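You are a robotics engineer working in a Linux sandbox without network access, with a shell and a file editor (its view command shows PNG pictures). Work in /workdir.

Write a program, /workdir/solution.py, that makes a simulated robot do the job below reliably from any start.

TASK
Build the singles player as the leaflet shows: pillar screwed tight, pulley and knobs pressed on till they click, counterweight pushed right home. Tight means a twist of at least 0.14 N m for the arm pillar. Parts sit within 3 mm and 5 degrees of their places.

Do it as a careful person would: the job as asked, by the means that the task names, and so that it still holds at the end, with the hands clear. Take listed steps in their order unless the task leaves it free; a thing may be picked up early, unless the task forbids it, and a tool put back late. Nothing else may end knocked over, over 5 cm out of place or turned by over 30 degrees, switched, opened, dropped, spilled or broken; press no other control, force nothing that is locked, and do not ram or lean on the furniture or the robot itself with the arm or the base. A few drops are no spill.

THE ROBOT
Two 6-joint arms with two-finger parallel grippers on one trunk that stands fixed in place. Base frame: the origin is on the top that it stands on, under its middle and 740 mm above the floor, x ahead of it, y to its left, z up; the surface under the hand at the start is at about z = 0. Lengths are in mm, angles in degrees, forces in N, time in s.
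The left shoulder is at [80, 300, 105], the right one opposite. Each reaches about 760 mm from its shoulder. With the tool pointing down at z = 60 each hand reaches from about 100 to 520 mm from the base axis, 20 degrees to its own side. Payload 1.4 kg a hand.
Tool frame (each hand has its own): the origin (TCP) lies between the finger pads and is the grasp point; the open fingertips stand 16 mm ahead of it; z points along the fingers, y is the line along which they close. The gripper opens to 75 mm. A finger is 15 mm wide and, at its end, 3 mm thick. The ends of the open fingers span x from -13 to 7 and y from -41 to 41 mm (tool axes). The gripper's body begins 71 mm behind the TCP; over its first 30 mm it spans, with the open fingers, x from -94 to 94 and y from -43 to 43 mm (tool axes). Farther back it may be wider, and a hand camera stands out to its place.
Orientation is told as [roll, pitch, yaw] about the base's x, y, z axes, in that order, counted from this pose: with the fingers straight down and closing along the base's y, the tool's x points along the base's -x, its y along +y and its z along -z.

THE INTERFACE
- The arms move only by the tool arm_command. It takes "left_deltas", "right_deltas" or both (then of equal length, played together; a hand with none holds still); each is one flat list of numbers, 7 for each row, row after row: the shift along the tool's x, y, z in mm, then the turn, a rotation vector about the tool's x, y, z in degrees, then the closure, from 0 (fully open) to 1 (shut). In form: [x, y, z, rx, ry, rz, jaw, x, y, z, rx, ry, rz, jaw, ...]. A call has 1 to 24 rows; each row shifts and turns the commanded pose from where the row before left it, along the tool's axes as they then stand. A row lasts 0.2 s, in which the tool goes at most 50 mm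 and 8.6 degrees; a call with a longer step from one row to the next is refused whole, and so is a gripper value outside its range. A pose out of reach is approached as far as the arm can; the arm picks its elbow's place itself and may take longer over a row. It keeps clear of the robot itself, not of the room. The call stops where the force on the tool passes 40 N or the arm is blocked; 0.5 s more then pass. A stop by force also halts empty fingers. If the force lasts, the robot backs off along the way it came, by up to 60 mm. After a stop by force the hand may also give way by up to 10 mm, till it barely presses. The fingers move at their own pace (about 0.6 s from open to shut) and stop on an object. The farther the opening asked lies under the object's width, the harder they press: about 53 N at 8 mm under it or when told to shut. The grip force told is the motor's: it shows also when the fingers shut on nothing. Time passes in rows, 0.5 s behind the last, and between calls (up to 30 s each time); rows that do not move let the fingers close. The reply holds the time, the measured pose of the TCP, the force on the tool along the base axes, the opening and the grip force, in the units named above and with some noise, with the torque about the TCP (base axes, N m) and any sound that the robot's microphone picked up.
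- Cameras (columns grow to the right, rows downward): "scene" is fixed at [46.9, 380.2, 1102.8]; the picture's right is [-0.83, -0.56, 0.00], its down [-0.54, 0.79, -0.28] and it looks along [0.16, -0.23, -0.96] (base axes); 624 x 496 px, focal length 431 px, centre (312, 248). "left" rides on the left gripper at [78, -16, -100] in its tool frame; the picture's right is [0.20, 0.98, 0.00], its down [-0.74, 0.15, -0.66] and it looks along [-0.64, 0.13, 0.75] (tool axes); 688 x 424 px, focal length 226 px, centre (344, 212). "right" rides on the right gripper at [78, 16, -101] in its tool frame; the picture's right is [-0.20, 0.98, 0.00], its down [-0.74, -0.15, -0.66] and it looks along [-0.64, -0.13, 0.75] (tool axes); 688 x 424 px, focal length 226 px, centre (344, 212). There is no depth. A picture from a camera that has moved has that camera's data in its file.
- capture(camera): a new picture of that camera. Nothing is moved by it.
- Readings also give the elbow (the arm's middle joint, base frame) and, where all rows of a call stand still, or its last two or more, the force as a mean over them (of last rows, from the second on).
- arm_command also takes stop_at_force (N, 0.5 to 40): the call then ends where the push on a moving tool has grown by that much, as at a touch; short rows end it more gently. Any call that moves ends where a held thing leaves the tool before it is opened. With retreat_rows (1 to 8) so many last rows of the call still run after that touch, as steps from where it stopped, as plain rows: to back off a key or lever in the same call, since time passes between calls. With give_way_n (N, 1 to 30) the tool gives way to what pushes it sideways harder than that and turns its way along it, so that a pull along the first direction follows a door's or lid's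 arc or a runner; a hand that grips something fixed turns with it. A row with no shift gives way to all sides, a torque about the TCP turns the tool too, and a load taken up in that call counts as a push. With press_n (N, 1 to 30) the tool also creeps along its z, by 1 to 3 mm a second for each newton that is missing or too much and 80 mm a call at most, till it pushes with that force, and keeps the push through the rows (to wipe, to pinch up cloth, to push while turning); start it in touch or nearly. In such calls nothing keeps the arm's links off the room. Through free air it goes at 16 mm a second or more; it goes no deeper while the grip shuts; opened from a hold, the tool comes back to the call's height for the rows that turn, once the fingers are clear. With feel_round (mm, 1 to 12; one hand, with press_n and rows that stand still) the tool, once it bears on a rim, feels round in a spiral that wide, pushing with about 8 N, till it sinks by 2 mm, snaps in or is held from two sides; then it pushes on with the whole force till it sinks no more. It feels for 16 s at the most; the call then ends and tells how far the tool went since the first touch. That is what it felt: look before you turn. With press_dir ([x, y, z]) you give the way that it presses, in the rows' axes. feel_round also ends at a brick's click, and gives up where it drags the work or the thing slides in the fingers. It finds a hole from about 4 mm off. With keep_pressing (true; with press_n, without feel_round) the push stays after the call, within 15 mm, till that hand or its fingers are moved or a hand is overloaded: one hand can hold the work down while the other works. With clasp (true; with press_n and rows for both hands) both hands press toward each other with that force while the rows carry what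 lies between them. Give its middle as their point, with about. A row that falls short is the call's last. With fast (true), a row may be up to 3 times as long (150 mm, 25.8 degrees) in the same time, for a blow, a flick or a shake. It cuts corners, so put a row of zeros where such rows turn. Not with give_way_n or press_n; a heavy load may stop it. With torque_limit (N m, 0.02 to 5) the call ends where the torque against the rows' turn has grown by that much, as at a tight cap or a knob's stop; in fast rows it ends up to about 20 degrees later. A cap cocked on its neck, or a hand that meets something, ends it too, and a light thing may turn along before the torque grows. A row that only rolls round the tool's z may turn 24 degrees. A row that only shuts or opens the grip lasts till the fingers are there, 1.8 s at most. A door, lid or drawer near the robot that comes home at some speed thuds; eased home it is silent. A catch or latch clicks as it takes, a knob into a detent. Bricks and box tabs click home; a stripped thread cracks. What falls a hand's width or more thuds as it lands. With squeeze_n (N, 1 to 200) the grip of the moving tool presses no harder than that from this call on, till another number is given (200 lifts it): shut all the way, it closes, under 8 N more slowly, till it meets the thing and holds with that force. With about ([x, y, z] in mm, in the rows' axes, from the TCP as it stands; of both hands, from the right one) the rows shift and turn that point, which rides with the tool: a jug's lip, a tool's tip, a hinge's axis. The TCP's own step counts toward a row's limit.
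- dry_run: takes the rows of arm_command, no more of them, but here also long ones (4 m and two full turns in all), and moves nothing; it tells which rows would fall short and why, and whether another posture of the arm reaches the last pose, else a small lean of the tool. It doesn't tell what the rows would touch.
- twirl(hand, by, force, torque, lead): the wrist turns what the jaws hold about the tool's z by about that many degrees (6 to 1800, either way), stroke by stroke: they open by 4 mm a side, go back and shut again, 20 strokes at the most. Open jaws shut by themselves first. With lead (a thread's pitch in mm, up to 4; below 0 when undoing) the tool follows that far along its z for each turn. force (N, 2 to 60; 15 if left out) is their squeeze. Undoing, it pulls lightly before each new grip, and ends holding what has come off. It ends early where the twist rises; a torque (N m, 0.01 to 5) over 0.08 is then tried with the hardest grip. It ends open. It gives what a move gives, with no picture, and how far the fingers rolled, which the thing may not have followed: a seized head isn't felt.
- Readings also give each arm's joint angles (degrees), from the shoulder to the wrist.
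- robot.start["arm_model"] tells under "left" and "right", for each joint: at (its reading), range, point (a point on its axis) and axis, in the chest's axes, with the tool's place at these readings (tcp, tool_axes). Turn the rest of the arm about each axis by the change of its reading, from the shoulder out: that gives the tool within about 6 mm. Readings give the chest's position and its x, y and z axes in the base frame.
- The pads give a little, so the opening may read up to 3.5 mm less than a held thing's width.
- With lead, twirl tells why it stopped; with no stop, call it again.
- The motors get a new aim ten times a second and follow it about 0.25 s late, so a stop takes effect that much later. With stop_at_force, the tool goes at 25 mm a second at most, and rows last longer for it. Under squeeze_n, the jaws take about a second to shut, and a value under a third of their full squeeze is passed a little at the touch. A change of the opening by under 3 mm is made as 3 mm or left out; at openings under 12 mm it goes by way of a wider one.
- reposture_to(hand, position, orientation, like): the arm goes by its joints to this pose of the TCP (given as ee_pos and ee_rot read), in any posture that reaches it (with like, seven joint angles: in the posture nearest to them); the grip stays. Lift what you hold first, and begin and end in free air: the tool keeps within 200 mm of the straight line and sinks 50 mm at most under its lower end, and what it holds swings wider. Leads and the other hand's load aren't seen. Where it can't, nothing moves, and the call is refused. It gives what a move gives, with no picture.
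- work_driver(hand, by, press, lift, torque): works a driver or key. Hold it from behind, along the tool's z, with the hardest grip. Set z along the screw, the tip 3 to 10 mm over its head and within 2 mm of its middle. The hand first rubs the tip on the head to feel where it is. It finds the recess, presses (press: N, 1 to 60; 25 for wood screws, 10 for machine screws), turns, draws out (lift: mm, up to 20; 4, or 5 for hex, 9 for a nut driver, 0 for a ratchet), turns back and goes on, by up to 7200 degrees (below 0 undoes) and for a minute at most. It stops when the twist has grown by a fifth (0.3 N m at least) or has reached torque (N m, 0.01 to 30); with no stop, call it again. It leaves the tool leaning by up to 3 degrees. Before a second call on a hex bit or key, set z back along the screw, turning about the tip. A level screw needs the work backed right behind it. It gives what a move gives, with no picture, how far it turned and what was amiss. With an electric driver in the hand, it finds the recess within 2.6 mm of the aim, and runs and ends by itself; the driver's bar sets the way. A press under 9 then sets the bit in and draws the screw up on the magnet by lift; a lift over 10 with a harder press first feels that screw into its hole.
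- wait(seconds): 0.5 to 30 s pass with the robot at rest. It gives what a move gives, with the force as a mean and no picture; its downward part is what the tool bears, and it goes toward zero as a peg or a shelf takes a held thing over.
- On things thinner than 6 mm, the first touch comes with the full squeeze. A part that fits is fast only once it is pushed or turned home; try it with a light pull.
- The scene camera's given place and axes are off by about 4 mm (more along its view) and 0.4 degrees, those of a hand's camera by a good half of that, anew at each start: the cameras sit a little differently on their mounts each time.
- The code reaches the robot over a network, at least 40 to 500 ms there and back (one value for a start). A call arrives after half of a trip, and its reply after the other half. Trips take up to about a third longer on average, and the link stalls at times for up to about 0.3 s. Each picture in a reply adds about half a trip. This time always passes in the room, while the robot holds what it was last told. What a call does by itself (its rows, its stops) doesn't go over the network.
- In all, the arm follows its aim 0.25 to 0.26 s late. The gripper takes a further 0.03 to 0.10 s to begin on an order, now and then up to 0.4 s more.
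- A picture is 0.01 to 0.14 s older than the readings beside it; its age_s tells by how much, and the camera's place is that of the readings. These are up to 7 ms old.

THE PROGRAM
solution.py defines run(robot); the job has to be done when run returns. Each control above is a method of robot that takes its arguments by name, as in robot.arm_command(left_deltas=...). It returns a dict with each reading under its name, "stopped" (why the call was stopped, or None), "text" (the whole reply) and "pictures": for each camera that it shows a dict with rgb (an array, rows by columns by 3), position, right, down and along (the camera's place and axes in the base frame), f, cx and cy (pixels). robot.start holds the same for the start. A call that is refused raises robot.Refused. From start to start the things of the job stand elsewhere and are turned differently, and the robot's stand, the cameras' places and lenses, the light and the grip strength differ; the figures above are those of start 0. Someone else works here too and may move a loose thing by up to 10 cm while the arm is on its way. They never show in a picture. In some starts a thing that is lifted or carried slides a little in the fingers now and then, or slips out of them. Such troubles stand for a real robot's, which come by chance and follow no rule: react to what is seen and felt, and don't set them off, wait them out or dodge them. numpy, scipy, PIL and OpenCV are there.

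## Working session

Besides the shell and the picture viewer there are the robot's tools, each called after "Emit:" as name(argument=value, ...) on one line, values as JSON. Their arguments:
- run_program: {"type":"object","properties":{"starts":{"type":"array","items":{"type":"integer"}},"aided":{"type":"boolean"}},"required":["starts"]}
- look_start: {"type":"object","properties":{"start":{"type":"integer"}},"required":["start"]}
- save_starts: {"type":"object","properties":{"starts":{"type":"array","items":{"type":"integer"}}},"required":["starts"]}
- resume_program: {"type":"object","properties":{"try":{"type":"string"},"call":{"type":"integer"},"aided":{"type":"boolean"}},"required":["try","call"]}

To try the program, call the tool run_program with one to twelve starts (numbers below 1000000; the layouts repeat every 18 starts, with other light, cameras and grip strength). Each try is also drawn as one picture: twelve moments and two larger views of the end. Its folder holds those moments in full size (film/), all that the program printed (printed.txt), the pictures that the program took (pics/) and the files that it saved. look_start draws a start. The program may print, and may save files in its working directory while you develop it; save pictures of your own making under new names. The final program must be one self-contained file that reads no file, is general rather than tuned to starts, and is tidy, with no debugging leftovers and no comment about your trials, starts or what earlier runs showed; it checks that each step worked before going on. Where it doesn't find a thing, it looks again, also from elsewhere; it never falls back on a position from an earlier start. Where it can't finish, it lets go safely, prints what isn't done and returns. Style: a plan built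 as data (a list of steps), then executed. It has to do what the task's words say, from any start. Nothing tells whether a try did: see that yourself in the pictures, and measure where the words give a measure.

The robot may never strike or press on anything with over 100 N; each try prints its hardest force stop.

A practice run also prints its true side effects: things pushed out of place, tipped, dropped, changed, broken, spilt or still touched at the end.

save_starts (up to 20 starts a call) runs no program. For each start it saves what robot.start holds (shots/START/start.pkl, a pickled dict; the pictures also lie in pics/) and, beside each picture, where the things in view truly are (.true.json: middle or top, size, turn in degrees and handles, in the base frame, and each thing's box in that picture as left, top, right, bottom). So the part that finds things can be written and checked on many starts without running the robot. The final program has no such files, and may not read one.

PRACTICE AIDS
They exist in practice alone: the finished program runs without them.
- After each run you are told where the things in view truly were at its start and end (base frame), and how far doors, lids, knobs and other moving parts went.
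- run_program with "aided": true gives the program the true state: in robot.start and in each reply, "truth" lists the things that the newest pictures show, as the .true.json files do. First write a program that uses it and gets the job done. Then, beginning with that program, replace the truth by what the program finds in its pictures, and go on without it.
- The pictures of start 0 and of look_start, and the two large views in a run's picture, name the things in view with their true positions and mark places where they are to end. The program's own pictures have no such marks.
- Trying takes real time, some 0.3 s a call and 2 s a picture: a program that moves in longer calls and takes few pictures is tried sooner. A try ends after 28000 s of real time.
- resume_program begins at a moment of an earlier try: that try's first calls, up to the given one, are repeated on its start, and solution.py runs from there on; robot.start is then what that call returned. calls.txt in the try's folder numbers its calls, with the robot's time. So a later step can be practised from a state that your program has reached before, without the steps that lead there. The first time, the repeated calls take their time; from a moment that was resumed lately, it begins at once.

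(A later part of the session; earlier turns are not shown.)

```bash
cd /workdir; cat dev/log.py; cat dev/hook.py | head -80; cat dev/why.py dev/tj.py dev/tr.py; cat dev/pv.py
```

```text
def _r(x, n=1): return np.round(np.asarray(x, float), n) + 0
def _true(c, part, extra=False):
    T = c.robot.truth; t = T.get(part.name)
    if not t or 'walnut plinth' not in T: return ''
    p = T['walnut plinth']; P = shift(*p['centre'][:2], PLINTH_TOP) @ rz(p['yaw'])
    seat = P @ _SEATS[part.name]; D = dots_of(part.solids)
    rel = np.array(t['centre']) - move(seat, (D.min(0) + D.max(0)) / 2)
    return f" TRUE {t['centre'] if norm(rel) > 70 else 'rel' + str(_r(rel @ seat[:3, :3]))} yaw {t['yaw']} tilt {t['tilt']}" + (f" plinth {p['centre'][:2]} {p['yaw']}" if extra else '')
_SEATS = {s.part.name: s.seat for s in PLAN}
def _line(c, what, *a): say(f'[{c.robot.n} t{c.robot.last["t"]:.0f}] {what}', *a)
def _wrap(cls, name):
    def deco(after):
        f = getattr(cls, name)
        def g(self, *a, **k):
            r = f(self, *a, **k); after(self, r, *a, **k); return r
        setattr(cls, name, g)
    return deco
_M = []; _T = []
_fit = fit
_F = []
def fit(*a, **k):
    r = _fit(*a, **k); _F.append(r); del _F[:-12]; return r
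@_wrap(Finder, 'rated')
def _(c, r, views, part, seen, screens): _M.append((r, seen.support))
_study0 = Finder.study
def _study(c, view, part):
    X = c.loose[part]; _M.clear()
    try: _study0(c, view, part)
    finally: _line(c, 'study', part.name.split()[-1], 'merit', _r(max(_M), 2), 'change', _r(offset(part, c.loose[part], X)) if part in c.loose else 'GONE', 'at', _r(part.middle(c.loose.get(part, X)), 0), round(angle_between(c.loose.get(part, X)[:3, 2], UP)), _true(c, part))
Finder.study = _study
@_wrap(Finder, 'find')
def _(c, r, part, views, chart, hint=None): _line(c, 'find', part.name, len(views), _r(r.merit, 2), *([_r(part.middle(r.pose), 0), round(angle_between(r.pose[:3, 2], UP))] if r.merit else []), _true(c, part))
@_wrap(Builder, 'inspect')
def _(c, r, view, part, screens=()):
    T = c.held.arm.tool(view.q); _line(c, '  held', 'sup', _r(r.support, 2), r.count, 'slid', _r(untwist(inv(T) @ r.pose @ c.taken.grip)), _true(c, part) if screens else '')
_seat0 = Builder.sight_seat
def _seat(c, view, step, screens):
    P = c.plinth; _F.clear(); r = None
    try: r = _seat0(c, view, step, screens); return r
    finally: _line(c, '  seat', 'sup', _r([f.support for f in _F], 2), _r(untwist(inv(P @ step.seat) @ r)) if r is not None else 'GONE')
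Builder.sight_seat = _seat
_check0 = Builder.check
def _check(c, step, arm):
    _M.clear(); r = None
    try: r = _check0(c, step, arm); return r
    finally: _line(c, 'check', step.part.name.split()[-1], 'merit', _r(max(_M or [0]), 2), _r(offset(step.part, *r)) if r else 'GONE', 'fast', c.fast, _true(c, step.part, True))
Builder.check = _check
@_wrap(Builder, 'grasp')
def _(c, r, part, hold): _line(c, 'grasp', hold.arm.name, 'lean', round(angle_between(-hold.tool[:3, 2], UP)), 'width', _r(hold.arm.width - hold.width), 'miss', _r(untwist(inv(hold.tool) @ hold.arm.tool())))
@_wrap(Arm, 'push')
def _(a, r, goal, way, most, beyond=1.5): say(f'    [{a.robot.n}] push', most, 'short', _r(r), 'miss', _r(untwist(inv(goal) @ a.tool())), 'f', a.robot.last[a.name + '_force'], *a.sounds)
@_wrap(Arm, 'creep')
def _(a, r, goal, way, until):
    m = (a.tool() - goal)[:3, 3]; s = -m @ way; say(f'    [{a.robot.n}] creep', until, r, 'short', _r(s), 'lateral', _r((m + s * way) @ goal[:3, :3]), 'rot', _r(untwist(inv(goal) @ a.tool())[3:]))
@_wrap(Builder, 'enter')
def _(c, r, step, goal, way): _line(c, 'enter', _r(r), 'of', step.travel)
@_wrap(Builder, 'stroke')
def _(c, r, hold, seat, span, squeeze, torque, pace): _line(c, 'stroke', span, squeeze, torque, '->', r[0], r[1], *([c.look(hold.arm) and _true(c, PILLAR, True)] if LOOKS and squeeze > 50 else []))
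@_wrap(Builder, 'squeeze')
def _(c, r, step): _line(c, 'squeezed', c.fast)
@_wrap(Arm, 'grip')
def _(a, r, width, **k):
    if k.get('squeeze_n') == 45: say('    width', a.width)
@_wrap(Planner, 'next_carry')
def _(p, r, X): _line(p.cell, 'plan', p.part.name, r[0].arm.name, 'final' if r[2] else 'to ' + str(_r(r[1].pose[:3, 3], 0)), 'cost', _r([r[0].cost, r[1].cost]), 'q', _r(r[0].arm.solve(r[0].tool), 0), _r(r[0].arm.solve(r[1].tool), 0))
_recover0 = Builder.recover
def _recover(c, step, trouble):
    _line(c, 'TROUBLE', step.part.name, trouble); _T.append(1); 'purpose' not in str(trouble) and len(_T) < 14 and print('T', c.robot.n, step.part.name.split()[-1], trouble); _recover0(c, step, trouble)
    if c.robot.last['t'] - c.t0 > CAP: raise _Skip
class _Skip(Exception): pass
CAP = 700
Builder.recover = _recover
_carry0 = Builder.carry_out
def _carry(c, step):
    c.robot.checkpoint(c); c.t0 = c.robot.last['t']
    if step.part is WEIGHT and PLAN[8] not in c.built or step.part is TONE_ARM and not (PLAN[6] in c.built and PLAN[7] in c.built) or c.t0 > 2600: return print('LEFT OUT', step.part.name)
    try: _carry0(c, step)
    except (_Skip, Trouble) as e:
        print('FAILED', step.part.name, e); say('FAILED', step.part.name, e)
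        if c.held: raise Trouble('held')
Builder.carry_out = _carry
_prepare0 = Builder.prepare
def _prepare(c):
    if RESUME:
        d = c.robot.restore(*RESUME, Builder); c.__dict__.update(d.__dict__); PLAN[:] = PLAN[len(c.built):]; return
    _prepare0(c); T = c.robot.truth
    if 'walnut plinth' in T:
        p = T['walnut plinth']; G = c.plinth @ inv(shift(*p['centre'][:2], PLINTH_TOP) @ rz(p['yaw']))
        say('gauge', untwist(inv(c.plinth) @ G @ c.plinth), *[_r(a.errors) for a in c.arms])
    if STEPS: PLAN[:] = [PLAN[i] for i in STEPS]
Builder.prepare = _prepare
STEPS = RESUME = None
LOOKS = True
_run = run
def run(robot):
    spy = Spy(robot)
    try: _run(spy)
    finally:
        if not isinstance(robot, Replay): spy.save()


# ======== development hook
import pickle as _pk, time as _time
np.set_printoptions(suppress=True, precision=2, linewidth=200)
_LOG = []
def angle_between(a, b): return np.degrees(np.arccos(np.clip(unit(a) @ unit(b), -1, 1)))
def say(*a, end='\n', **k):
    t = ' '.join(map(str, a)) + end; _LOG.append(t)
    if ECHO: print(t, end='')
    else: open('log.txt', 'a').write(t)
ECHO = not __import__('os').path.exists('solution.py') or __name__ in ('solution', 'solh', '__main__')
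class Spy:
    def __init__(s, robot):
        s.r = robot; s.start = robot.start; s.Refused = robot.Refused; s.log = []; s.cks = {}; s.n0 = 0; s.truth = {}; s.last = robot.start; s.t0 = _time.time()
        s.note(robot.start)
    @property
    def n(s): return s.n0 + len(s.log)
    def checkpoint(s, c):
        arms = [{k: copy.deepcopy(v) for k, v in a.__dict__.items() if k not in ("robot", "camera_body", "camera", "sounds")} | dict(blues=[np.vstack(a.camera.samples)[::30]] * 12) for a in c.arms]
        s.cks[s.n] = dict(arms=arms, mat=c.mat, plinth=c.plinth, leaflet=c.leaflet, loose={p.name: X for p, X in c.loose.items()}, built=len(c.built), truth=copy.deepcopy(s.truth))
        say(f'== checkpoint {s.n}: built {len(c.built)}')
    def restore(s, folder, n, cls):
        ck = _pk.load(open(folder + '/data.pkl', 'rb'))['cks'][n]; s.n0 = n
        c = cls.__new__(cls); st = s.start; s.start = _pk.load(open('/workdir/shots/0/start.pkl', 'rb')); c.__init__(s); s.start = st
        for a, d in zip(c.arms, ck['arms']): a.__dict__.update(d); a.camera.samples = d['blues']
        c.mat, c.plinth, c.leaflet, c.built = ck['mat'], ck['plinth'], ck['leaflet'], PLAN[:ck['built']]
        c.loose = {p: ck['loose'][p.name] for p in PARTS if p.name in ck['loose']}; s.truth = ck['truth']
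        if 't' not in s.last: s.last = dict(t=0)
        return c
    def note(s, r):
        for t in r.get('truth') or []: s.truth[t['name']] = t
    def __getattr__(s, name):
        def call(**k):
            r = getattr(s.r, name)(**k); s.note(r)
            if 't' in r: s.last = r
            s.log.append((name, k, {a: b for a, b in r.items() if a != 'pictures'}, {c: {a: b for a, b in p.items() if a != 'rgb'} for c, p in r.get('pictures', {}).items()}))
            extra = [l for l in r['text'].split('\n') if not re.match(r'(t:|head|left_|right_|chest|left joints|right joints|stops so far)', l)]
            if r['stopped']: extra.append('STOPPED ' + r['stopped'][:90])
            if extra and name not in ('capture', 'dry_run'): say(f'   [{s.n}]', name, *[f'{a}={b}' for a, b in k.items() if 'deltas' not in a and a != 'press_dir'], ':', ' | '.join(extra))
            return r
        return call
    def save(s, **more):
        _pk.dump(dict(log=s.log, cks=s.cks, n0=s.n0, start={a: b for a, b in s.start.items() if a != 'pictures'}, **more), open('data.pkl', 'wb'))
        print('calls', len(s.log), 'pictures', sum(l[0] == 'capture' for l in s.log), 'wall', round(_time.time() - s.t0), 'cpu', round(_time.process_time()), 'sim', s.last['t'])
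def true_pose(part, t, cell):
    c = np.array(t['centre'], float); R = rz(t['yaw'])
    if t['tilt'] > 60: R = R @ (rx(-90) if part is WEIGHT else ry(-90))
    elif t['tilt'] > 3:
        g = np.array([cell.on_mat(c + d) - cell.on_mat(c - d) for d in np.eye(3)[:2]]); R = rz(heading(g)) @ ry(-t['tilt'])
    P = dots_of(part.solids)
    return shift(*c) @ R @ shift(*-(P.min(0) + P.max(0)) / 2)
def true_fix(c, T):
    t = T['walnut plinth']; c.plinth = shift(*t['centre'][:2], PLINTH_TOP) @ rz(t['yaw'])
    t = T['counterweight']; t = T.get('blue work mat', dict(centre=[t['centre'][0], t['centre'][1] + 275])); c.mat = shift(*t['centre'][:2], MAT_TOP)
    t = T.get('singles player leaflet', dict(centre=[t['centre'][0] + 280, t['centre'][1]], yaw=-90)); c.leaflet = shift(*t['centre'][:2]) @ rz(t['yaw'] + 90) @ shift(-96)
class Replay:
    """Gives back the replies of an earlier try."""
    class Refused(Exception): pass
    def __init__(s, folder, n=0):
        import glob
        d = _pk.load(open(folder + '/data.pkl', 'rb')); s.log = d['log']; s.i = n - d['n0']; s.folder = folder
        files = sorted(glob.glob(folder + '/pics/*.png'), key=lambda f: int(f.split('/')[-1].split('_')[0]))
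        s.start = dict(d['start'], pictures={})
        for f in files:
            if f.split('/')[-1].startswith('000_'):
                import json; s.start['pictures'][f.split('_')[-1][:-4]] = dict({k: np.array(v) for k, v in json.load(open(f[:-3] + 'json')).items()}, rgb=cv2.imread(f)[..., ::-1].copy())
        shots = [i for i, l in enumerate(s.log) if l[0] == 'capture']
        s.files = dict(zip(shots, files[len(files) - len(shots):]))
    def __getattr__(s, name):
        def call(**k):
            if s.i >= len(s.log): raise SystemExit('end of log')
            n, _, r, pics = s.log[s.i]
            if n != name: raise SystemExit(f'diverged at {s.i}: {name} for {n}')
            r = dict(r, pictures={c: dict(p, rgb=cv2.imread(s.files[s.i])[..., ::-1].copy()) for c, p in pics.items()}); s.i += 1
            return r
        return call
from pv import *
def cell(run,n=None):
    f='/workdir/runs/'+run;d=_pk_load(f) if 0 else __import__('pickle').load(open(f+'/data.pkl','rb'))
    class F:
        start=__import__('pickle').load(open('/workdir/shots/0/start.pkl','rb'))
        class Refused(Exception): pass
        def dry_run(**k): raise F.Refused
    spy=Spy(F);c=spy.restore(f,n or max(d['cks']),Builder);return c,d
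if __name__=='__main__':
  for run in sys.argv[1:]:
    c,d=cell(run);st=PLAN[len(c.built)];P=Planner(c,st);X=c.loose[st.part]
    print(run,st.part.name,'seatings',len(P.seatings()),'takings',len(P.takings(X)),X[:3,3],angle_between(X[:3,2],UP),'dry runs',sum(l[0]=='dry_run' for l in d['log']))
"""joint-level trace: tj.py RUN n0 n1 (lead = commanded - reached, per joint)"""
from pv import *
run,n0,n1=sys.argv[1],int(sys.argv[2]),int(sys.argv[3])
c,get,out,d=views_of(run)
for a in c.arms: a.take(d['start']);a.aim=a.frames(a.q)[-1]
for i,(n,k,r,p) in enumerate(d['log']):
    N=i+1+d['n0']
    if 't' not in r: continue
    for a in c.arms:
        q0=a.q;T0=a.tool();a.take(r)
        if n=='arm_command' and a.name+'_deltas' in k:
            for row in np.array(k[a.name+'_deltas']).reshape(-1,7): a.aim=a.aim@twist(row[:6])
            if r['stopped']: a.aim=a.frames(a.q)[-1]
            if n0<=N<=n1: print(N,'lead0/PLAY',((a.joints(a.aim)-q0)/PLAY).round(1),'lead/PLAY',((a.joints(a.aim)-a.q)/PLAY).round(1),'dq',(a.q-q0).round(2),'dx',(a.tool()-T0)[:3,3].round(1),'f',r[a.name+'_force'])
        elif n=='reposture_to' and k['hand']==a.name: a.aim=read_pose(k['position'],k['orientation'])
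"""trace of calls: tr.py RUN n0 n1"""
from pv import *
run,n0,n1=sys.argv[1],int(sys.argv[2]),int(sys.argv[3])
f='/workdir/runs/'+run;d=__import__('pickle').load(open(f+'/data.pkl','rb'))
c,get,out,d=views_of(run)
for i,(n,k,r,p) in enumerate(d['log']):
    N=i+1+d['n0']
    if not n0<=N<=n1: continue
    if 't' not in r: print(N,n,r['text'][:200].replace('\n',' '));continue
    for a in c.arms: a.take(r)
    names=[a for a in c.arms if a.name+'_deltas' in k or k.get('hand')==a.name or k.get('camera')==a.name]
    for a in names:
        T=a.tool();rows=np.array(k.get(a.name+'_deltas',[0]*7)).reshape(-1,7)
        print(N,n[:7],a.name[0],'t',r['t'],'rows',len(rows),'jaw',round(75*(1-rows[-1,6]),1),'w',a.width,'tcp',T[:3,3].round(1),'z',T[:3,2].round(2),'y',T[:3,1].round(2),'f',r[a.name+'_force'],{x:y for x,y in k.items() if 'deltas' not in x and x!='press_dir'},(r['stopped'] or '')[:60])
import sys;sys.path.insert(0,'/workdir/dev')
from solh import *
def views_of(folder):
    """{call: view with the calibrated pose}, truth after each call"""
    f='/workdir/runs/'+folder;R=Replay(f,_pk_load(f)['n0']);d=_pk_load(f)
    class F: start=__import__('pickle').load(open('/workdir/shots/0/start.pkl','rb'));Refused=Exception
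    spy=Spy(F);c=spy.restore(f,min(d['cks']),Cell);T=dict(spy.truth);out={}
    for i,(n,k,r,p) in enumerate(d['log']):
        for t in r.get('truth') or []: T[t['name']]=t
        if 't' in r:
            for a in c.arms: a.take(r)
        if n=='capture' and k['camera']!='scene':
            arm=c.arms[k['camera']=='right'];out[i+1+d['n0']]=(arm,arm.q,arm.width,R.files[i],p[k['camera']],dict(T),c.other(arm).q)
    def get(n):
        arm,q,w,file,p,T,q2=out[n];rgb=cv2.imread(file)[...,::-1].copy();v=View(dict(p,rgb=rgb));v.names=arm.camera.colour_names(v);v.arm,v.q,v.width,v.truth=arm,q,w,T;v.beside=sum(c.other(arm).body(q2),[]);arm.aim_view(v);return v
    return c,get,out,d
def _pk_load(f): return __import__('pickle').load(open(f+'/data.pkl','rb'))
def tile(v,solids,centre,half=45,sc=5,draw=True):
    u=v.pixels(centre[None])[0].round().astype(int);o=u-half
    im=cv2.resize(np.pad(v.rgb[...,::-1],((200,200),(200,200),(0,0)))[o[1]+200:o[1]+200+2*half,o[0]+200:o[0]+200+2*half],None,fx=sc,fy=sc,interpolation=cv2.INTER_CUBIC)
    if draw:
        P=np.vstack([s.edges(v.eye)[0] for s in solids]);P=P[v.sees(P,(),solids)]
        for x,y in (v.pixels(P)-o+.5)*sc-.5: cv2.circle(im,(int(round(x)),int(round(y))),1,(0,255,0),-1)
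    return im
def sheet(ims,n=4):
    h=max(i.shape[0] for i in ims);w=max(i.shape[1] for i in ims)
    ims=[np.pad(i,((0,h-i.shape[0]),(0,w-i.shape[1]),(0,0))) for i in ims];ims+=[0*ims[0]]*(-len(ims)%n)
    cv2.imwrite('/workdir/dev/v.png',np.vstack([np.hstack(ims[i:i+n]) for i in range(0,len(ims),n)]))
def seat_of(v,c,part):
    f=fit([v],PLINTH,c.plinth,(5,5,4,1,1,1.5));return f.pose@PLAN[PARTS.index(part)].seat
```

```bash
cd /workdir; grep -n "" runs/027_start147/log.txt | cut -c1-230 | sed -n 14,110p
```

```text
14:== checkpoint 107: built 0
15:[111 t228] plan brass bearing left to [220. 570.   4.] cost [1.6 3.1] q [-34.  12. 132.  69.  88. -19.] [-33.  21. 119.  48. 127. -79.]
16:   [113] arm_command : left hand out of reach, approached as far as the arm can: row 19 (row 19: the arm would meet the robot's body; short by 3.0 mm and 2.0 degrees)
17:[120 t242] study bearing merit [0.9  0.84] change [-2.  -0.5 -1.   1.2  8.   0. ] at [140. 356.   9.] 16  TRUE [141.0, 356.0, 10.0] yaw -169.0 tilt 22
18:   [124] arm_command : stopped in row 1 (left hand): the arm was blocked (hand on something outside); the commanded pose is now the measured one | STOPPED stopped in row 1 (left hand): the arm was blocked (hand on something out
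19:[124 t248] TROUBLE brass bearing the left arm was stopped
20:[131 t250] TROUBLE brass bearing no hand can take the brass bearing to its seat
21:[144 t274] find brass bearing 3 0.76 [141. 357.   9.] 18  TRUE [141.0, 356.0, 10.0] yaw -169.0 tilt 22
22:[147 t274] plan brass bearing left to [220. 570.   4.] cost [4.8 3.1] q [-41.  17. 130.  70.  86. -11.] [-33.  21. 119.  48. 127. -79.]
23:[153 t284] study bearing merit [0.88 0.81] change [-0.6 -0.8  0.2 -2.6  0.2  0. ] at [140. 356.   9.] 18  TRUE [141.0, 356.0, 10.0] yaw -169.0 tilt 22
24:   [157] arm_command : stopped in row 1 (left hand): the arm was blocked (hand on something outside); the commanded pose is now the measured one | STOPPED stopped in row 1 (left hand): the arm was blocked (hand on something out
25:[157 t290] TROUBLE brass bearing the left arm was stopped
26:[170 t310] find brass bearing 3 0.68 [138. 357.   5.] 0  TRUE [141.0, 356.0, 10.0] yaw -169.0 tilt 22
27:[170 t310] TROUBLE brass bearing no hand can take the brass bearing to its seat
28:[220 t391] find brass bearing 14 0.0  TRUE [141.0, 356.0, 10.0] yaw -169.0 tilt 22
29:[271 t479] find spoked platter 14 0.82 [403. 446.  13.] 0  TRUE [401.0, 446.0, 13.0] yaw -70.0 tilt 0
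30:[271 t479] find tone arm 14 0.88 [365. -83.  19.] 0  TRUE [308.0, -89.0, 19.0] yaw -90.0 tilt 0
31:[271 t479] find platter hub 14 0.78 [214. 368.  13.] 0  TRUE [216.0, 367.0, 18.0] yaw -124.0 tilt 0
32:[271 t479] find singles adapter 14 0.86 [162. -81.  15.] 0  TRUE [162.0, -80.0, 15.0] yaw 154.0 tilt 0
33:[271 t479] find idler wheel 14 0.85 [ 220. -204.   17.] 0  TRUE [220.0, -204.0, 17.0] yaw 6.0 tilt 0
34:[271 t479] find brass bearing 14 0.66 [141. 357.   9.] 20  TRUE [141.0, 356.0, 10.0] yaw -169.0 tilt 22
35:[271 t479] find volume knob 14 0.81 [ 287. -288.   17.] 0  TRUE [286.0, -288.0, 17.0] yaw 103.0 tilt 0
36:[271 t479] find speed knob 14 0.77 [ 424. -271.   17.] 0  TRUE [424.0, -271.0, 17.0] yaw -89.0 tilt 0
37:[271 t479] find motor pulley 14 0.79 [138. 466.   8.] 90  TRUE [138.0, 464.0, 8.0] yaw 88.0 tilt 90
38:[271 t479] find arm rest 14 0.78 [ 399. -236.   28.] 0  TRUE [400.0, -235.0, 32.0] yaw -90.0 tilt 0
39:[271 t479] find counterweight 14 0.74 [ 305. -165.   23.] 90  TRUE [305.0, -165.0, 23.0] yaw -90.0 tilt 90
40:[271 t479] find arm pillar 14 0.72 [ 460. -155.   21.] 90  TRUE [447.0, -153.0, 21.0] yaw 72.0 tilt 90
41:[278 t502] plan brass bearing left to [220. 570.   4.] cost [4.5 3.1] q [-24.  12. 132.  69.  94. -16.] [-33.  21. 119.  48. 127. -79.]
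42:[284 t510] study bearing merit [0.87 0.8 ] change [-1.6  0.5  0.1  2.2  2.1  0. ] at [139. 358.   9.] 18  TRUE [141.0, 356.0, 10.0] yaw -169.0 tilt 22
43:   [294] arm_command squeeze_n=200 : stopped in row 1 (left hand): the force on the tool passed its limit at 40 N (the readings are from after the stop); the commanded pose is now the measured one | STOPPED stopped in row 1 (le
44:[294 t520] TROUBLE brass bearing the brass bearing is not rightly between the fingers
45:[349 t623] find brass bearing 14 0.0  TRUE [126.0, 349.0, 5.0] yaw -163.0 tilt 0
46:[405 t740] find spoked platter 14 0.72 [403. 445.  13.] 0  TRUE [401.0, 446.0, 13.0] yaw -70.0 tilt 0
47:[405 t740] find tone arm 14 0.81 [365. -85.  19.] 0  TRUE [308.0, -89.0, 19.0] yaw -90.0 tilt 0
48:[405 t740] find platter hub 14 0.76 [212. 368.  13.] 0  TRUE [215.0, 367.0, 18.0] yaw -123.0 tilt 0
49:[405 t740] find singles adapter 14 0.85 [161. -80.  15.] 0  TRUE [162.0, -80.0, 15.0] yaw 154.0 tilt 0
50:[405 t740] find idler wheel 14 0.93 [ 220. -204.   17.] 0  TRUE [220.0, -204.0, 17.0] yaw 6.0 tilt 0
51:[405 t740] find brass bearing 14 0.8 [126. 350.   5.] 0  TRUE [126.0, 349.0, 5.0] yaw -163.0 tilt 0
52:[405 t740] find volume knob 14 0.89 [ 286. -289.   17.] 0  TRUE [286.0, -288.0, 17.0] yaw 103.0 tilt 0
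53:[405 t740] find speed knob 14 0.88 [ 424. -271.   17.] 0  TRUE [424.0, -271.0, 17.0] yaw -89.0 tilt 0
54:[405 t740] find motor pulley 14 0.77 [137. 466.   8.] 90  TRUE [138.0, 464.0, 8.0] yaw 88.0 tilt 90
55:[405 t740] find arm rest 14 0.81 [ 399. -235.   28.] 0  TRUE [400.0, -235.0, 32.0] yaw -90.0 tilt 0
56:[405 t740] find counterweight 14 0.74 [ 304. -165.   23.] 90  TRUE [305.0, -165.0, 23.0] yaw -90.0 tilt 90
57:[405 t740] find arm pillar 14 0.69 [ 458. -156.   21.] 90  TRUE [447.0, -153.0, 21.0] yaw 72.0 tilt 90
58:[405 t740] TROUBLE brass bearing no hand can take the brass bearing to its seat
59:[458 t850] find brass bearing 14 0.0  TRUE [126.0, 349.0, 5.0] yaw -163.0 tilt 0
60:[512 t961] find spoked platter 14 0.78 [402. 446.  13.] 0  TRUE [401.0, 446.0, 13.0] yaw -70.0 tilt 0
61:[512 t961] find tone arm 14 0.82 [365. -84.  19.] 0  TRUE [308.0, -89.0, 19.0] yaw -90.0 tilt 0
62:[512 t961] find platter hub 14 0.73 [215. 367.  13.] 0  TRUE [215.0, 367.0, 18.0] yaw -123.0 tilt 0
63:[512 t961] find singles adapter 14 0.87 [161. -81.  15.] 0  TRUE [162.0, -80.0, 15.0] yaw 154.0 tilt 0
64:[512 t961] find idler wheel 14 0.85 [ 219. -206.   17.] 0  TRUE [220.0, -204.0, 17.0] yaw 6.0 tilt 0
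65:[512 t961] find brass bearing 14 0.79 [126. 349.   5.] 0  TRUE [126.0, 349.0, 5.0] yaw -163.0 tilt 0
66:[512 t961] find volume knob 14 0.88 [ 286. -289.   17.] 0  TRUE [286.0, -288.0, 17.0] yaw 103.0 tilt 0
67:[512 t961] find speed knob 14 0.9 [ 425. -272.   17.] 0  TRUE [424.0, -271.0, 17.0] yaw -89.0 tilt 0
68:[512 t961] find motor pulley 14 0.78 [138. 466.   8.] 90  TRUE [138.0, 464.0, 8.0] yaw 88.0 tilt 90
69:[512 t961] find arm rest 14 0.76 [ 401. -236.   28.] 0  TRUE [400.0, -235.0, 32.0] yaw -90.0 tilt 0
70:[512 t961] find counterweight 14 0.72 [ 305. -166.   23.] 90  TRUE [305.0, -165.0, 23.0] yaw -90.0 tilt 90
71:[512 t961] find arm pillar 14 0.7 [ 458. -156.   21.] 90  TRUE [447.0, -153.0, 21.0] yaw 72.0 tilt 90
72:[518 t990] TROUBLE brass bearing no hand can take the brass bearing to its seat
73:FAILED brass bearing 
74:== checkpoint 519: built 0
75:[523 t992] plan platter hub left final cost [0.  0.1] q [-24. -18. 142.  49.  94.  17.] [ 37.  11. 103.  58.  90. -10.]
76:[526 t995] study hub merit [0.7  0.55] change [-0.5  1.5  0.   0.   0.   0. ] at [215. 369.  13.] 0  TRUE [215.0, 367.0, 18.0] yaw -123.0 tilt 0
77:[530 t1000] grasp left lean 8 width -2.3 miss [-0.1  0.7  0.4  0.2  0.   0. ]
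78:[532 t1002]   held sup 0.55 448 slid [ 0.   0.6 -0.2  0.   0.   0. ] 
79:[535 t1008]   held sup 0.57 448 slid [ 0.   0.6 -0.3  0.   0.   0. ]  TRUE rel[ 2.3 -1.1 44. ] yaw 150.0 tilt 2
80:[535 t1008]   seat sup [0.79] [-0.7  0.3 -1.1 -0.2 -0.3  0. ]
81:    [540] creep 41.0 True short 41.0 lateral [ 0.1 -0.4  0. ] rot [-0.1  1.   0.2]
82:[541 t1013]   held sup 0.58 448 slid [ 0.   0.6 -0.2  0.   0.1  0. ]  TRUE rel[ 0.6  1.6 40. ] yaw 149.0 tilt 1
83:[541 t1013]   seat sup [0.79] [-0.7 -0.5 -0.9 -0.2 -0.3  0.3]
84:    [544] creep 34.0 True short 34.2 lateral [-0.7  0.5  0.1] rot [ 0.   2.5 -0.3]
85:    [549] push 4 short -5.5 miss [ 0.8  1.1  5.4  0.   0.3 -0.1] f [2.9, -1.1, 0.6]
86:[549 t1023] enter -5.5 of 36.5
87:[553 t1026]   seat sup [0.77] [-0.3 -0.6 -0.3 -0.1 -0.2  0.2]
88:[553 t1026] check hub merit [0.65 0.5 ] GONE fast False  TRUE rel[ -0.1   0.4 -10. ] yaw 149.0 tilt 0 plinth [277.0, 135.0] 167.0
89:[553 t1026] TROUBLE platter hub the platter hub is not in its place
90:[572 t1063] find platter hub 4 0.29 [161. 110.  51.] 0  TRUE rel[ -0.1   0.4 -10. ] yaw 149.0 tilt 0
91:[624 t1163] find platter hub 14 0.31 [156. 104.  51.] 0  TRUE rel[ -0.1   0.4 -10. ] yaw 149.0 tilt 0
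92:[674 t1255] find spoked platter 14 0.76 [403. 446.  13.] 0  TRUE [401.0, 446.0, 13.0] yaw -70.0 tilt 0
93:[674 t1255] find tone arm 14 0.81 [364. -85.  19.] 0  TRUE [308.0, -89.0, 19.0] yaw -90.0 tilt 0
94:[674 t1255] find platter hub 14 0.39 [ 305. -167.   16.] 0  TRUE rel[ -0.1   0.4 -10. ] yaw 149.0 tilt 0
95:[674 t1255] find singles adapter 14 0.81 [161. -81.  15.] 0  TRUE [162.0, -80.0, 15.0] yaw 154.0 tilt 0
96:[674 t1255] find idler wheel 14 0.79 [ 219. -204.   17.] 0  TRUE [220.0, -204.0, 17.0] yaw 6.0 tilt 0
97:[674 t1255] find brass bearing 14 0.79 [125. 349.   5.] 0  TRUE [126.0, 349.0, 5.0] yaw -163.0 tilt 0
98:[674 t1255] find volume knob 14 0.8 [ 286. -289.   17.] 0  TRUE [286.0, -288.0, 17.0] yaw 103.0 tilt 0
99:[674 t1255] find speed knob 14 0.68 [ 425. -271.   17.] 0  TRUE [424.0, -271.0, 17.0] yaw -89.0 tilt 0
100:[674 t1255] find motor pulley 14 0.77 [139. 465.   8.] 90  TRUE [138.0, 464.0, 8.0] yaw 88.0 tilt 90
101:[674 t1255] find arm rest 14 0.77 [ 400. -236.   28.] 0  TRUE [400.0, -235.0, 32.0] yaw -90.0 tilt 0
102:[674 t1255] find counterweight 14 0.73 [ 304. -165.   23.] 90  TRUE [305.0, -165.0, 23.0] yaw -90.0 tilt 90
103:[674 t1255] find arm pillar 14 0.7 [ 458. -157.   21.] 90  TRUE [447.0, -153.0, 21.0] yaw 72.0 tilt 90
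104:[674 t1255] TROUBLE platter hub the platter hub is nowhere to be seen
105:[692 t1308] find platter hub 4 0.33 [168. 103.  61.] 180  TRUE rel[ -0.1   0.4 -10. ] yaw 149.0 tilt 0
106:[748 t1427] find platter hub 14 0.28 [154. 104.  51.] 0  TRUE rel[ -0.1   0.4 -10. ] yaw 149.0 tilt 0
107:[805 t1550] find spoked platter 14 0.79 [403. 447.  13.] 0  TRUE [401.0, 446.0, 13.0] yaw -70.0 tilt 0
108:[805 t1550] find tone arm 14 0.86 [365. -85.  19.] 0  TRUE [308.0, -89.0, 19.0] yaw -90.0 tilt 0
109:[805 t1550] find platter hub 14 0.4 [ 303. -164.   13.] 0  TRUE rel[ -0.1   0.4 -10. ] yaw 149.0 tilt 0
110:[805 t1550] find singles adapter 14 0.84 [162. -80.  15.] 0  TRUE [162.0, -80.0, 15.0] yaw 154.0 tilt 0
```

```bash
cd /workdir/dev; export OMP_NUM_THREADS=1 OPENBLAS_NUM_THREADS=1; python3 tr.py 027_start147 118 126 | cut -c1-220; echo; python3 tj.py 027_start147 121 124 | cut -c1-220; echo; python3 tr.py 027_start147 152 158 | cut -c1-220; python3 tj.py 027_start147 154 157 | cut -c1-220; echo;  python3 tr.py 027_start147 283 296 | cut -c1-220; python3 tj.py 027_start147 285 294 | cut -c1-220; sed -n 1,13p ../runs/027_start147/log.txt | cut -c1-250
```

```text
118 dry_run every row is in reach
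119 arm_com l t 242.0 rows 10 jaw 38.8 w 39.0 tcp [145.6 361.9  67.5] z [-0.42 -0.37 -0.83] y [-0.38  0.9  -0.21] f [0.6, 0.5, 1.2] {} 
120 capture taken
121 arm_com l t 244.5 rows 4 jaw 38.8 w 39.0 tcp [146.4 360.2  34.1] z [-0.52 -0.35 -0.78] y [-0.41  0.9  -0.13] f [-0.7, 0.5, 1.8] {} 
122 arm_com l t 245.9 rows 4 jaw 38.8 w 38.9 tcp [146.6 360.4  32.6] z [-0.52 -0.35 -0.78] y [-0.41  0.9  -0.13] f [-0.2, 2.6, 11.4] {} 
123 arm_com l t 246.7 rows 1 jaw 38.8 w 38.9 tcp [146.1 360.4  32.6] z [-0.53 -0.36 -0.77] y [-0.41  0.9  -0.13] f [2.4, 3.9, 17.0] {} 
124 arm_com l t 248.0 rows 1 jaw 38.8 w 39.0 tcp [144.6 358.8  37.4] z [-0.54 -0.37 -0.76] y [-0.42  0.9  -0.14] f [-0.1, 1.3, 2.2] {} stopped in row 1 (left hand): the arm was blocked (hand on s
125 arm_com l t 248.8 rows 1 jaw 45.1 w 45.0 tcp [146.5 360.2  34.3] z [-0.53 -0.36 -0.77] y [-0.41  0.9  -0.14] f [0.2, 0.4, 1.8] {'squeeze_n': 200} 
126 arm_com l t 250.4 rows 5 jaw 45.1 w 45.0 tcp [150.3 361.8  66.3] z [-0.51 -0.35 -0.78] y [-0.41  0.9  -0.14] f [0.0, -0.3, -1.9] {} 

121 lead0/PLAY [ 10.5  14.9   3.8 -17.    7.9  16.4] lead/PLAY [ 0.9  1.   0.6 -1.2  1.6  1.2] dq [ 2.69  9.71  1.68 -6.34  2.46  5.81] dx [  0.8  -1.7 -33.4] f [-0.7, 0.5, 1.8]
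122 lead0/PLAY [ 0.9  3.9  2.3 -8.3  1.8  1.2] lead/PLAY [ 0.8  2.9  2.6 -7.9  1.7  1.4] dq [ 0.02  0.71 -0.13 -0.15  0.01 -0.07] dx [ 0.2  0.2 -1.5] f [-0.2, 2.6, 11.4]
123 lead0/PLAY [  0.4   4.6   4.  -13.1   2.3   0.6] lead/PLAY [  0.7   4.1   4.2 -13.5   2.3   0.8] dq [-0.09  0.35 -0.08  0.16  0.02 -0.07] dx [-0.5  0.  -0. ] f [2.4, 3.9, 17.0]
124 lead0/PLAY [-0.3  0.3 -0.8  3.9 -0.6 -0.1] lead/PLAY [ 0. -0.  0.  0. -0.  0.] dq [-0.08  0.19 -0.41  1.56 -0.25 -0.06] dx [-1.5 -1.6  4.8] f [-0.1, 1.3, 2.2]

152 arm_com l t 283.8 rows 10 jaw 38.8 w 39.0 tcp [145.7 364.6  62.2] z [-0.39 -0.47 -0.79] y [-0.62  0.77 -0.15] f [-0.3, 1.0, 1.6] {} 
153 capture taken
154 arm_com l t 286.3 rows 4 jaw 38.8 w 39.0 tcp [146.1 365.   33.5] z [-0.39 -0.5  -0.77] y [-0.61  0.77 -0.19] f [0.3, 0.5, 1.5] {} 
155 arm_com l t 287.7 rows 4 jaw 38.8 w 38.7 tcp [146.5 364.5  32.3] z [-0.39 -0.5  -0.77] y [-0.61  0.77 -0.18] f [0.5, 2.3, 12.9] {} 
156 arm_com l t 288.5 rows 1 jaw 38.8 w 38.6 tcp [145.7 365.1  31.8] z [-0.4  -0.49 -0.77] y [-0.61  0.77 -0.18] f [2.4, 1.1, 18.4] {} 
157 arm_com l t 289.8 rows 1 jaw 38.8 w 39.0 tcp [144.  363.3  36. ] z [-0.41 -0.5  -0.76] y [-0.61  0.77 -0.18] f [1.1, 0.3, 1.9] {} stopped in row 1 (left hand): the arm was blocked (hand on s
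158 arm_com l t 290.8 rows 1 jaw 45.1 w 44.9 tcp [145.3 363.2  34.6] z [-0.4  -0.5  -0.77] y [-0.61  0.77 -0.18] f [2.4, -0.4, 1.9] {'squeeze_n': 200} 
154 lead0/PLAY [ -2.7   7.8   4.3 -13.1  -3.8  -6.5] lead/PLAY [-0.6  0.2  0.   2.7 -1.8 -1.5] dq [-0.58  5.33  2.21 -6.32 -0.79 -1.89] dx [  0.4   0.4 -28.7] f [0.3, 0.5, 1.5]
155 lead0/PLAY [ 1.3  2.6  2.2 -4.5 -1.9 -1.8] lead/PLAY [ 0.2  2.3  2.1 -3.9 -1.9 -2.3] dq [ 0.3   0.27  0.05 -0.26 -0.01  0.18] dx [ 0.5 -0.5 -1.2] f [0.5, 2.3, 12.9]
156 lead0/PLAY [ 0.2  3.7  4.3 -8.8 -1.1 -2.9] lead/PLAY [ 0.3  3.6  4.2 -8.5 -1.8 -2.7] dq [-0.03  0.1   0.06 -0.1   0.3  -0.08] dx [-0.8  0.6 -0.5] f [2.4, 1.1, 18.4]
157 lead0/PLAY [-0.1 -0.4 -0.1  2.9  0.1  1.2] lead/PLAY [-0.  0.  0.  0.  0.  0.] dq [-0.02 -0.3  -0.06  1.17  0.05  0.45] dx [-1.8 -1.8  4.3] f [1.1, 0.3, 1.9]

283 arm_com l t 510.1 rows 10 jaw 33.8 w 34.1 tcp [150.3 360.4  66.7] z [-0.52 -0.19 -0.83] y [-0.21  0.97 -0.09] f [1.4, 0.0, 1.7] {} 
284 capture taken
285 arm_com l t 511.9 rows 4 jaw 33.8 w 34.1 tcp [150.9 361.2  36.6] z [-0.54 -0.17 -0.82] y [-0.23  0.97 -0.05] f [1.1, 2.2, 1.7] {} 
286 arm_com l t 513.2 rows 4 jaw 33.8 w 34.1 tcp [150.7 362.6  29.3] z [-0.54 -0.17 -0.82] y [-0.23  0.97 -0.05] f [1.8, 0.1, 8.2] {} 
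287 arm_com l t 514.0 rows 1 jaw 33.8 w 34.1 tcp [150.5 362.4  28.9] z [-0.54 -0.17 -0.83] y [-0.23  0.97 -0.05] f [7.4, 2.1, 10.3] {} 
288 arm_com l t 514.8 rows 1 jaw 33.8 w 34.1 tcp [147.6 360.4  28. ] z [-0.54 -0.17 -0.83] y [-0.23  0.97 -0.05] f [8.9, 3.5, 12.8] {} 
289 arm_com l t 515.6 rows 1 jaw 33.8 w 34.1 tcp [149.7 360.9  28.6] z [-0.54 -0.17 -0.82] y [-0.23  0.97 -0.05] f [-0.5, 1.0, 10.4] {} 
290 arm_com l t 516.4 rows 1 jaw 33.8 w 34.1 tcp [149.5 361.3  28. ] z [-0.53 -0.17 -0.83] y [-0.23  0.97 -0.05] f [6.5, 2.9, 13.7] {} 
291 arm_com l t 517.2 rows 1 jaw 33.8 w 33.9 tcp [149.5 360.6  27.4] z [-0.53 -0.17 -0.83] y [-0.23  0.97 -0.05] f [4.9, 2.6, 16.3] {} 
292 arm_com l t 518.0 rows 1 jaw 33.8 w 33.9 tcp [148.1 360.2  27.2] z [-0.54 -0.17 -0.83] y [-0.23  0.97 -0.05] f [6.4, 3.7, 17.6] {} 
293 arm_com l t 518.8 rows 1 jaw 33.8 w 34.1 tcp [150.3 361.5  28.3] z [-0.55 -0.18 -0.82] y [-0.23  0.97 -0.06] f [-0.9, -0.4, 13.6] {} 
294 arm_com l t 519.7 rows 1 jaw 0.0 w 15.0 tcp [147.7 357.   33.8] z [-0.56 -0.2  -0.8 ] y [-0.24  0.97 -0.08] f [-0.1, 0.7, 1.4] {'squeeze_n': 200} stopped in row 1 (left hand): the force on the tool passed i
295 arm_com l t 520.5 rows 1 jaw 21.0 w 21.1 tcp [149.7 357.9  31.5] z [-0.56 -0.2  -0.81] y [-0.24  0.97 -0.07] f [2.0, 0.1, 0.3] {'squeeze_n': 200} 
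296 arm_com l t 522.1 rows 5 jaw 21.0 w 21.1 tcp [151.6 358.2  73. ] z [-0.54 -0.19 -0.82] y [-0.23  0.97 -0.07] f [-0.8, -0.2, -2.0] {} 
285 lead0/PLAY [  3.5   7.    5.9 -15.9   5.    8.7] lead/PLAY [ 1.   0.4 -0.1  2.4  1.4  0.7] dq [ 0.71  4.61  3.11 -7.34  1.38  3.03] dx [  0.6   0.8 -30.1] f [1.1, 2.2, 1.7]
286 lead0/PLAY [-0.9  2.7  2.8 -5.3  1.6 -1.5] lead/PLAY [-0.1  0.8  1.8 -1.   1.  -0.5] dq [-0.21  1.36  0.54 -1.71  0.24 -0.39] dx [-0.2  1.4 -7.3] f [1.8, 0.1, 8.2]
287 lead0/PLAY [-0.1  0.4  4.1 -3.   0.7  1.6] lead/PLAY [-0.1  0.8  3.6 -2.4  0.8  1.5] dq [-0.   -0.3   0.24 -0.25 -0.03  0.03] dx [-0.2 -0.2 -0.4] f [7.4, 2.1, 10.3]
288 lead0/PLAY [-0.1  0.4  5.7 -4.1  0.7  2.1] lead/PLAY [-0.   1.2  3.9 -3.   1.4  2. ] dq [-0.03 -0.55  0.92 -0.42 -0.25  0.04] dx [-2.9 -2.  -0.9] f [8.9, 3.5, 12.8]
289 lead0/PLAY [-0.   3.3 -0.5 -4.2  0.7  0.6] lead/PLAY [-0.4  2.2  0.9 -5.3  0.8  0.6] dq [ 0.12  0.75 -0.76  0.44 -0.05 -0.  ] dx [2.1 0.5 0.5] f [-0.5, 1.0, 10.4]
290 lead0/PLAY [-0.2  0.4  3.1 -8.3  1.4  0.6] lead/PLAY [ 0.2  1.3  2.4 -7.2  1.2  1. ] dq [-0.12 -0.67  0.39 -0.45  0.04 -0.13] dx [-0.2  0.4 -0.5] f [6.5, 2.9, 13.7]
291 lead0/PLAY [ 0.2  2.3  3.8 -9.1  0.7  0.6] lead/PLAY [-0.4  2.   3.7 -8.8  1.   0.4] dq [ 0.16  0.18  0.08 -0.13 -0.11  0.07] dx [ 0.  -0.7 -0.7] f [4.9, 2.6, 16.3]
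292 lead0/PLAY [ -0.2   2.8   5.  -10.4   1.7   0.4] lead/PLAY [ -0.3   2.8   4.5 -10.3   1.5   0.7] dq [ 0.02 -0.03  0.29 -0.05  0.05 -0.11] dx [-1.4 -0.4 -0.2] f [6.4, 3.7, 17.6]
293 lead0/PLAY [ -1.5   4.6  -0.5 -11.    0.7   0.6] lead/PLAY [ -0.1   2.6   1.9 -13.3   1.1   1.2] dq [-0.38  1.43 -1.26  0.94 -0.17 -0.22] dx [2.2 1.3 1.1] f [-0.9, -0.4, 13.6]
294 lead0/PLAY [ 1.1 -0.1 -0.4  4.6 -2.2  0. ] lead/PLAY [-0. -0.  0.  0.  0. -0.] dq [ 0.3  -0.07 -0.2   1.84 -0.88  0.01] dx [-2.6 -4.5  5.6] f [-0.1, 0.7, 1.4]
[107 t207] find spoked platter 31 0.81 [403. 447.  13.] 0  TRUE [401.0, 446.0, 13.0] yaw -70.0 tilt 0
[107 t207] find tone arm 31 0.82 [365. -85.  19.] 0  TRUE [308.0, -89.0, 19.0] yaw -90.0 tilt 0
[107 t207] find platter hub 31 0.79 [216. 368.  13.] 0  TRUE [216.0, 367.0, 18.0] yaw -124.0 tilt 0
[107 t207] find singles adapter 31 0.83 [161. -80.  15.] 0  TRUE [162.0, -80.0, 15.0] yaw 154.0 tilt 0
[107 t207] find idler wheel 31 0.84 [ 218. -204.   17.] 0  TRUE [220.0, -204.0, 17.0] yaw 6.0 tilt 0
[107 t207] find brass bearing 31 0.76 [141. 357.  10.] 24  TRUE [141.0, 356.0, 10.0] yaw -169.0 tilt 22
[107 t207] find volume knob 31 0.78 [ 285. -289.   17.] 0  TRUE [286.0, -288.0, 17.0] yaw 103.0 tilt 0
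[107 t207] find speed knob 31 0.92 [ 424. -272.   17.] 0  TRUE [424.0, -271.0, 17.0] yaw -89.0 tilt 0
[107 t207] find motor pulley 31 0.8 [137. 465.   8.] 90  TRUE [138.0, 464.0, 8.0] yaw 88.0 tilt 90
[107 t207] find arm rest 31 0.87 [ 400. -236.   28.] 0  TRUE [400.0, -235.0, 32.0] yaw -90.0 tilt 0
[107 t207] find counterweight 31 0.79 [ 306. -165.   23.] 90  TRUE [305.0, -165.0, 23.0] yaw -90.0 tilt 90
[107 t207] find arm pillar 31 0.76 [ 459. -156.   21.] 90  TRUE [447.0, -153.0, 21.0] yaw 72.0 tilt 90
gauge [ 0.16 -0.46  0.    0.    0.   -0.16] [-0.5 -0.1  0.3  0.4 -1.5  3.3  0.5  0.2  0.7  4.1  4.8  1.1  0.3 -0.5] [ 0.   0.4  0.  -1.4  0.3 -1.8  0.4  0.1  0.6 -4.5  0.9  0.9 -0.1 -0.8]
```

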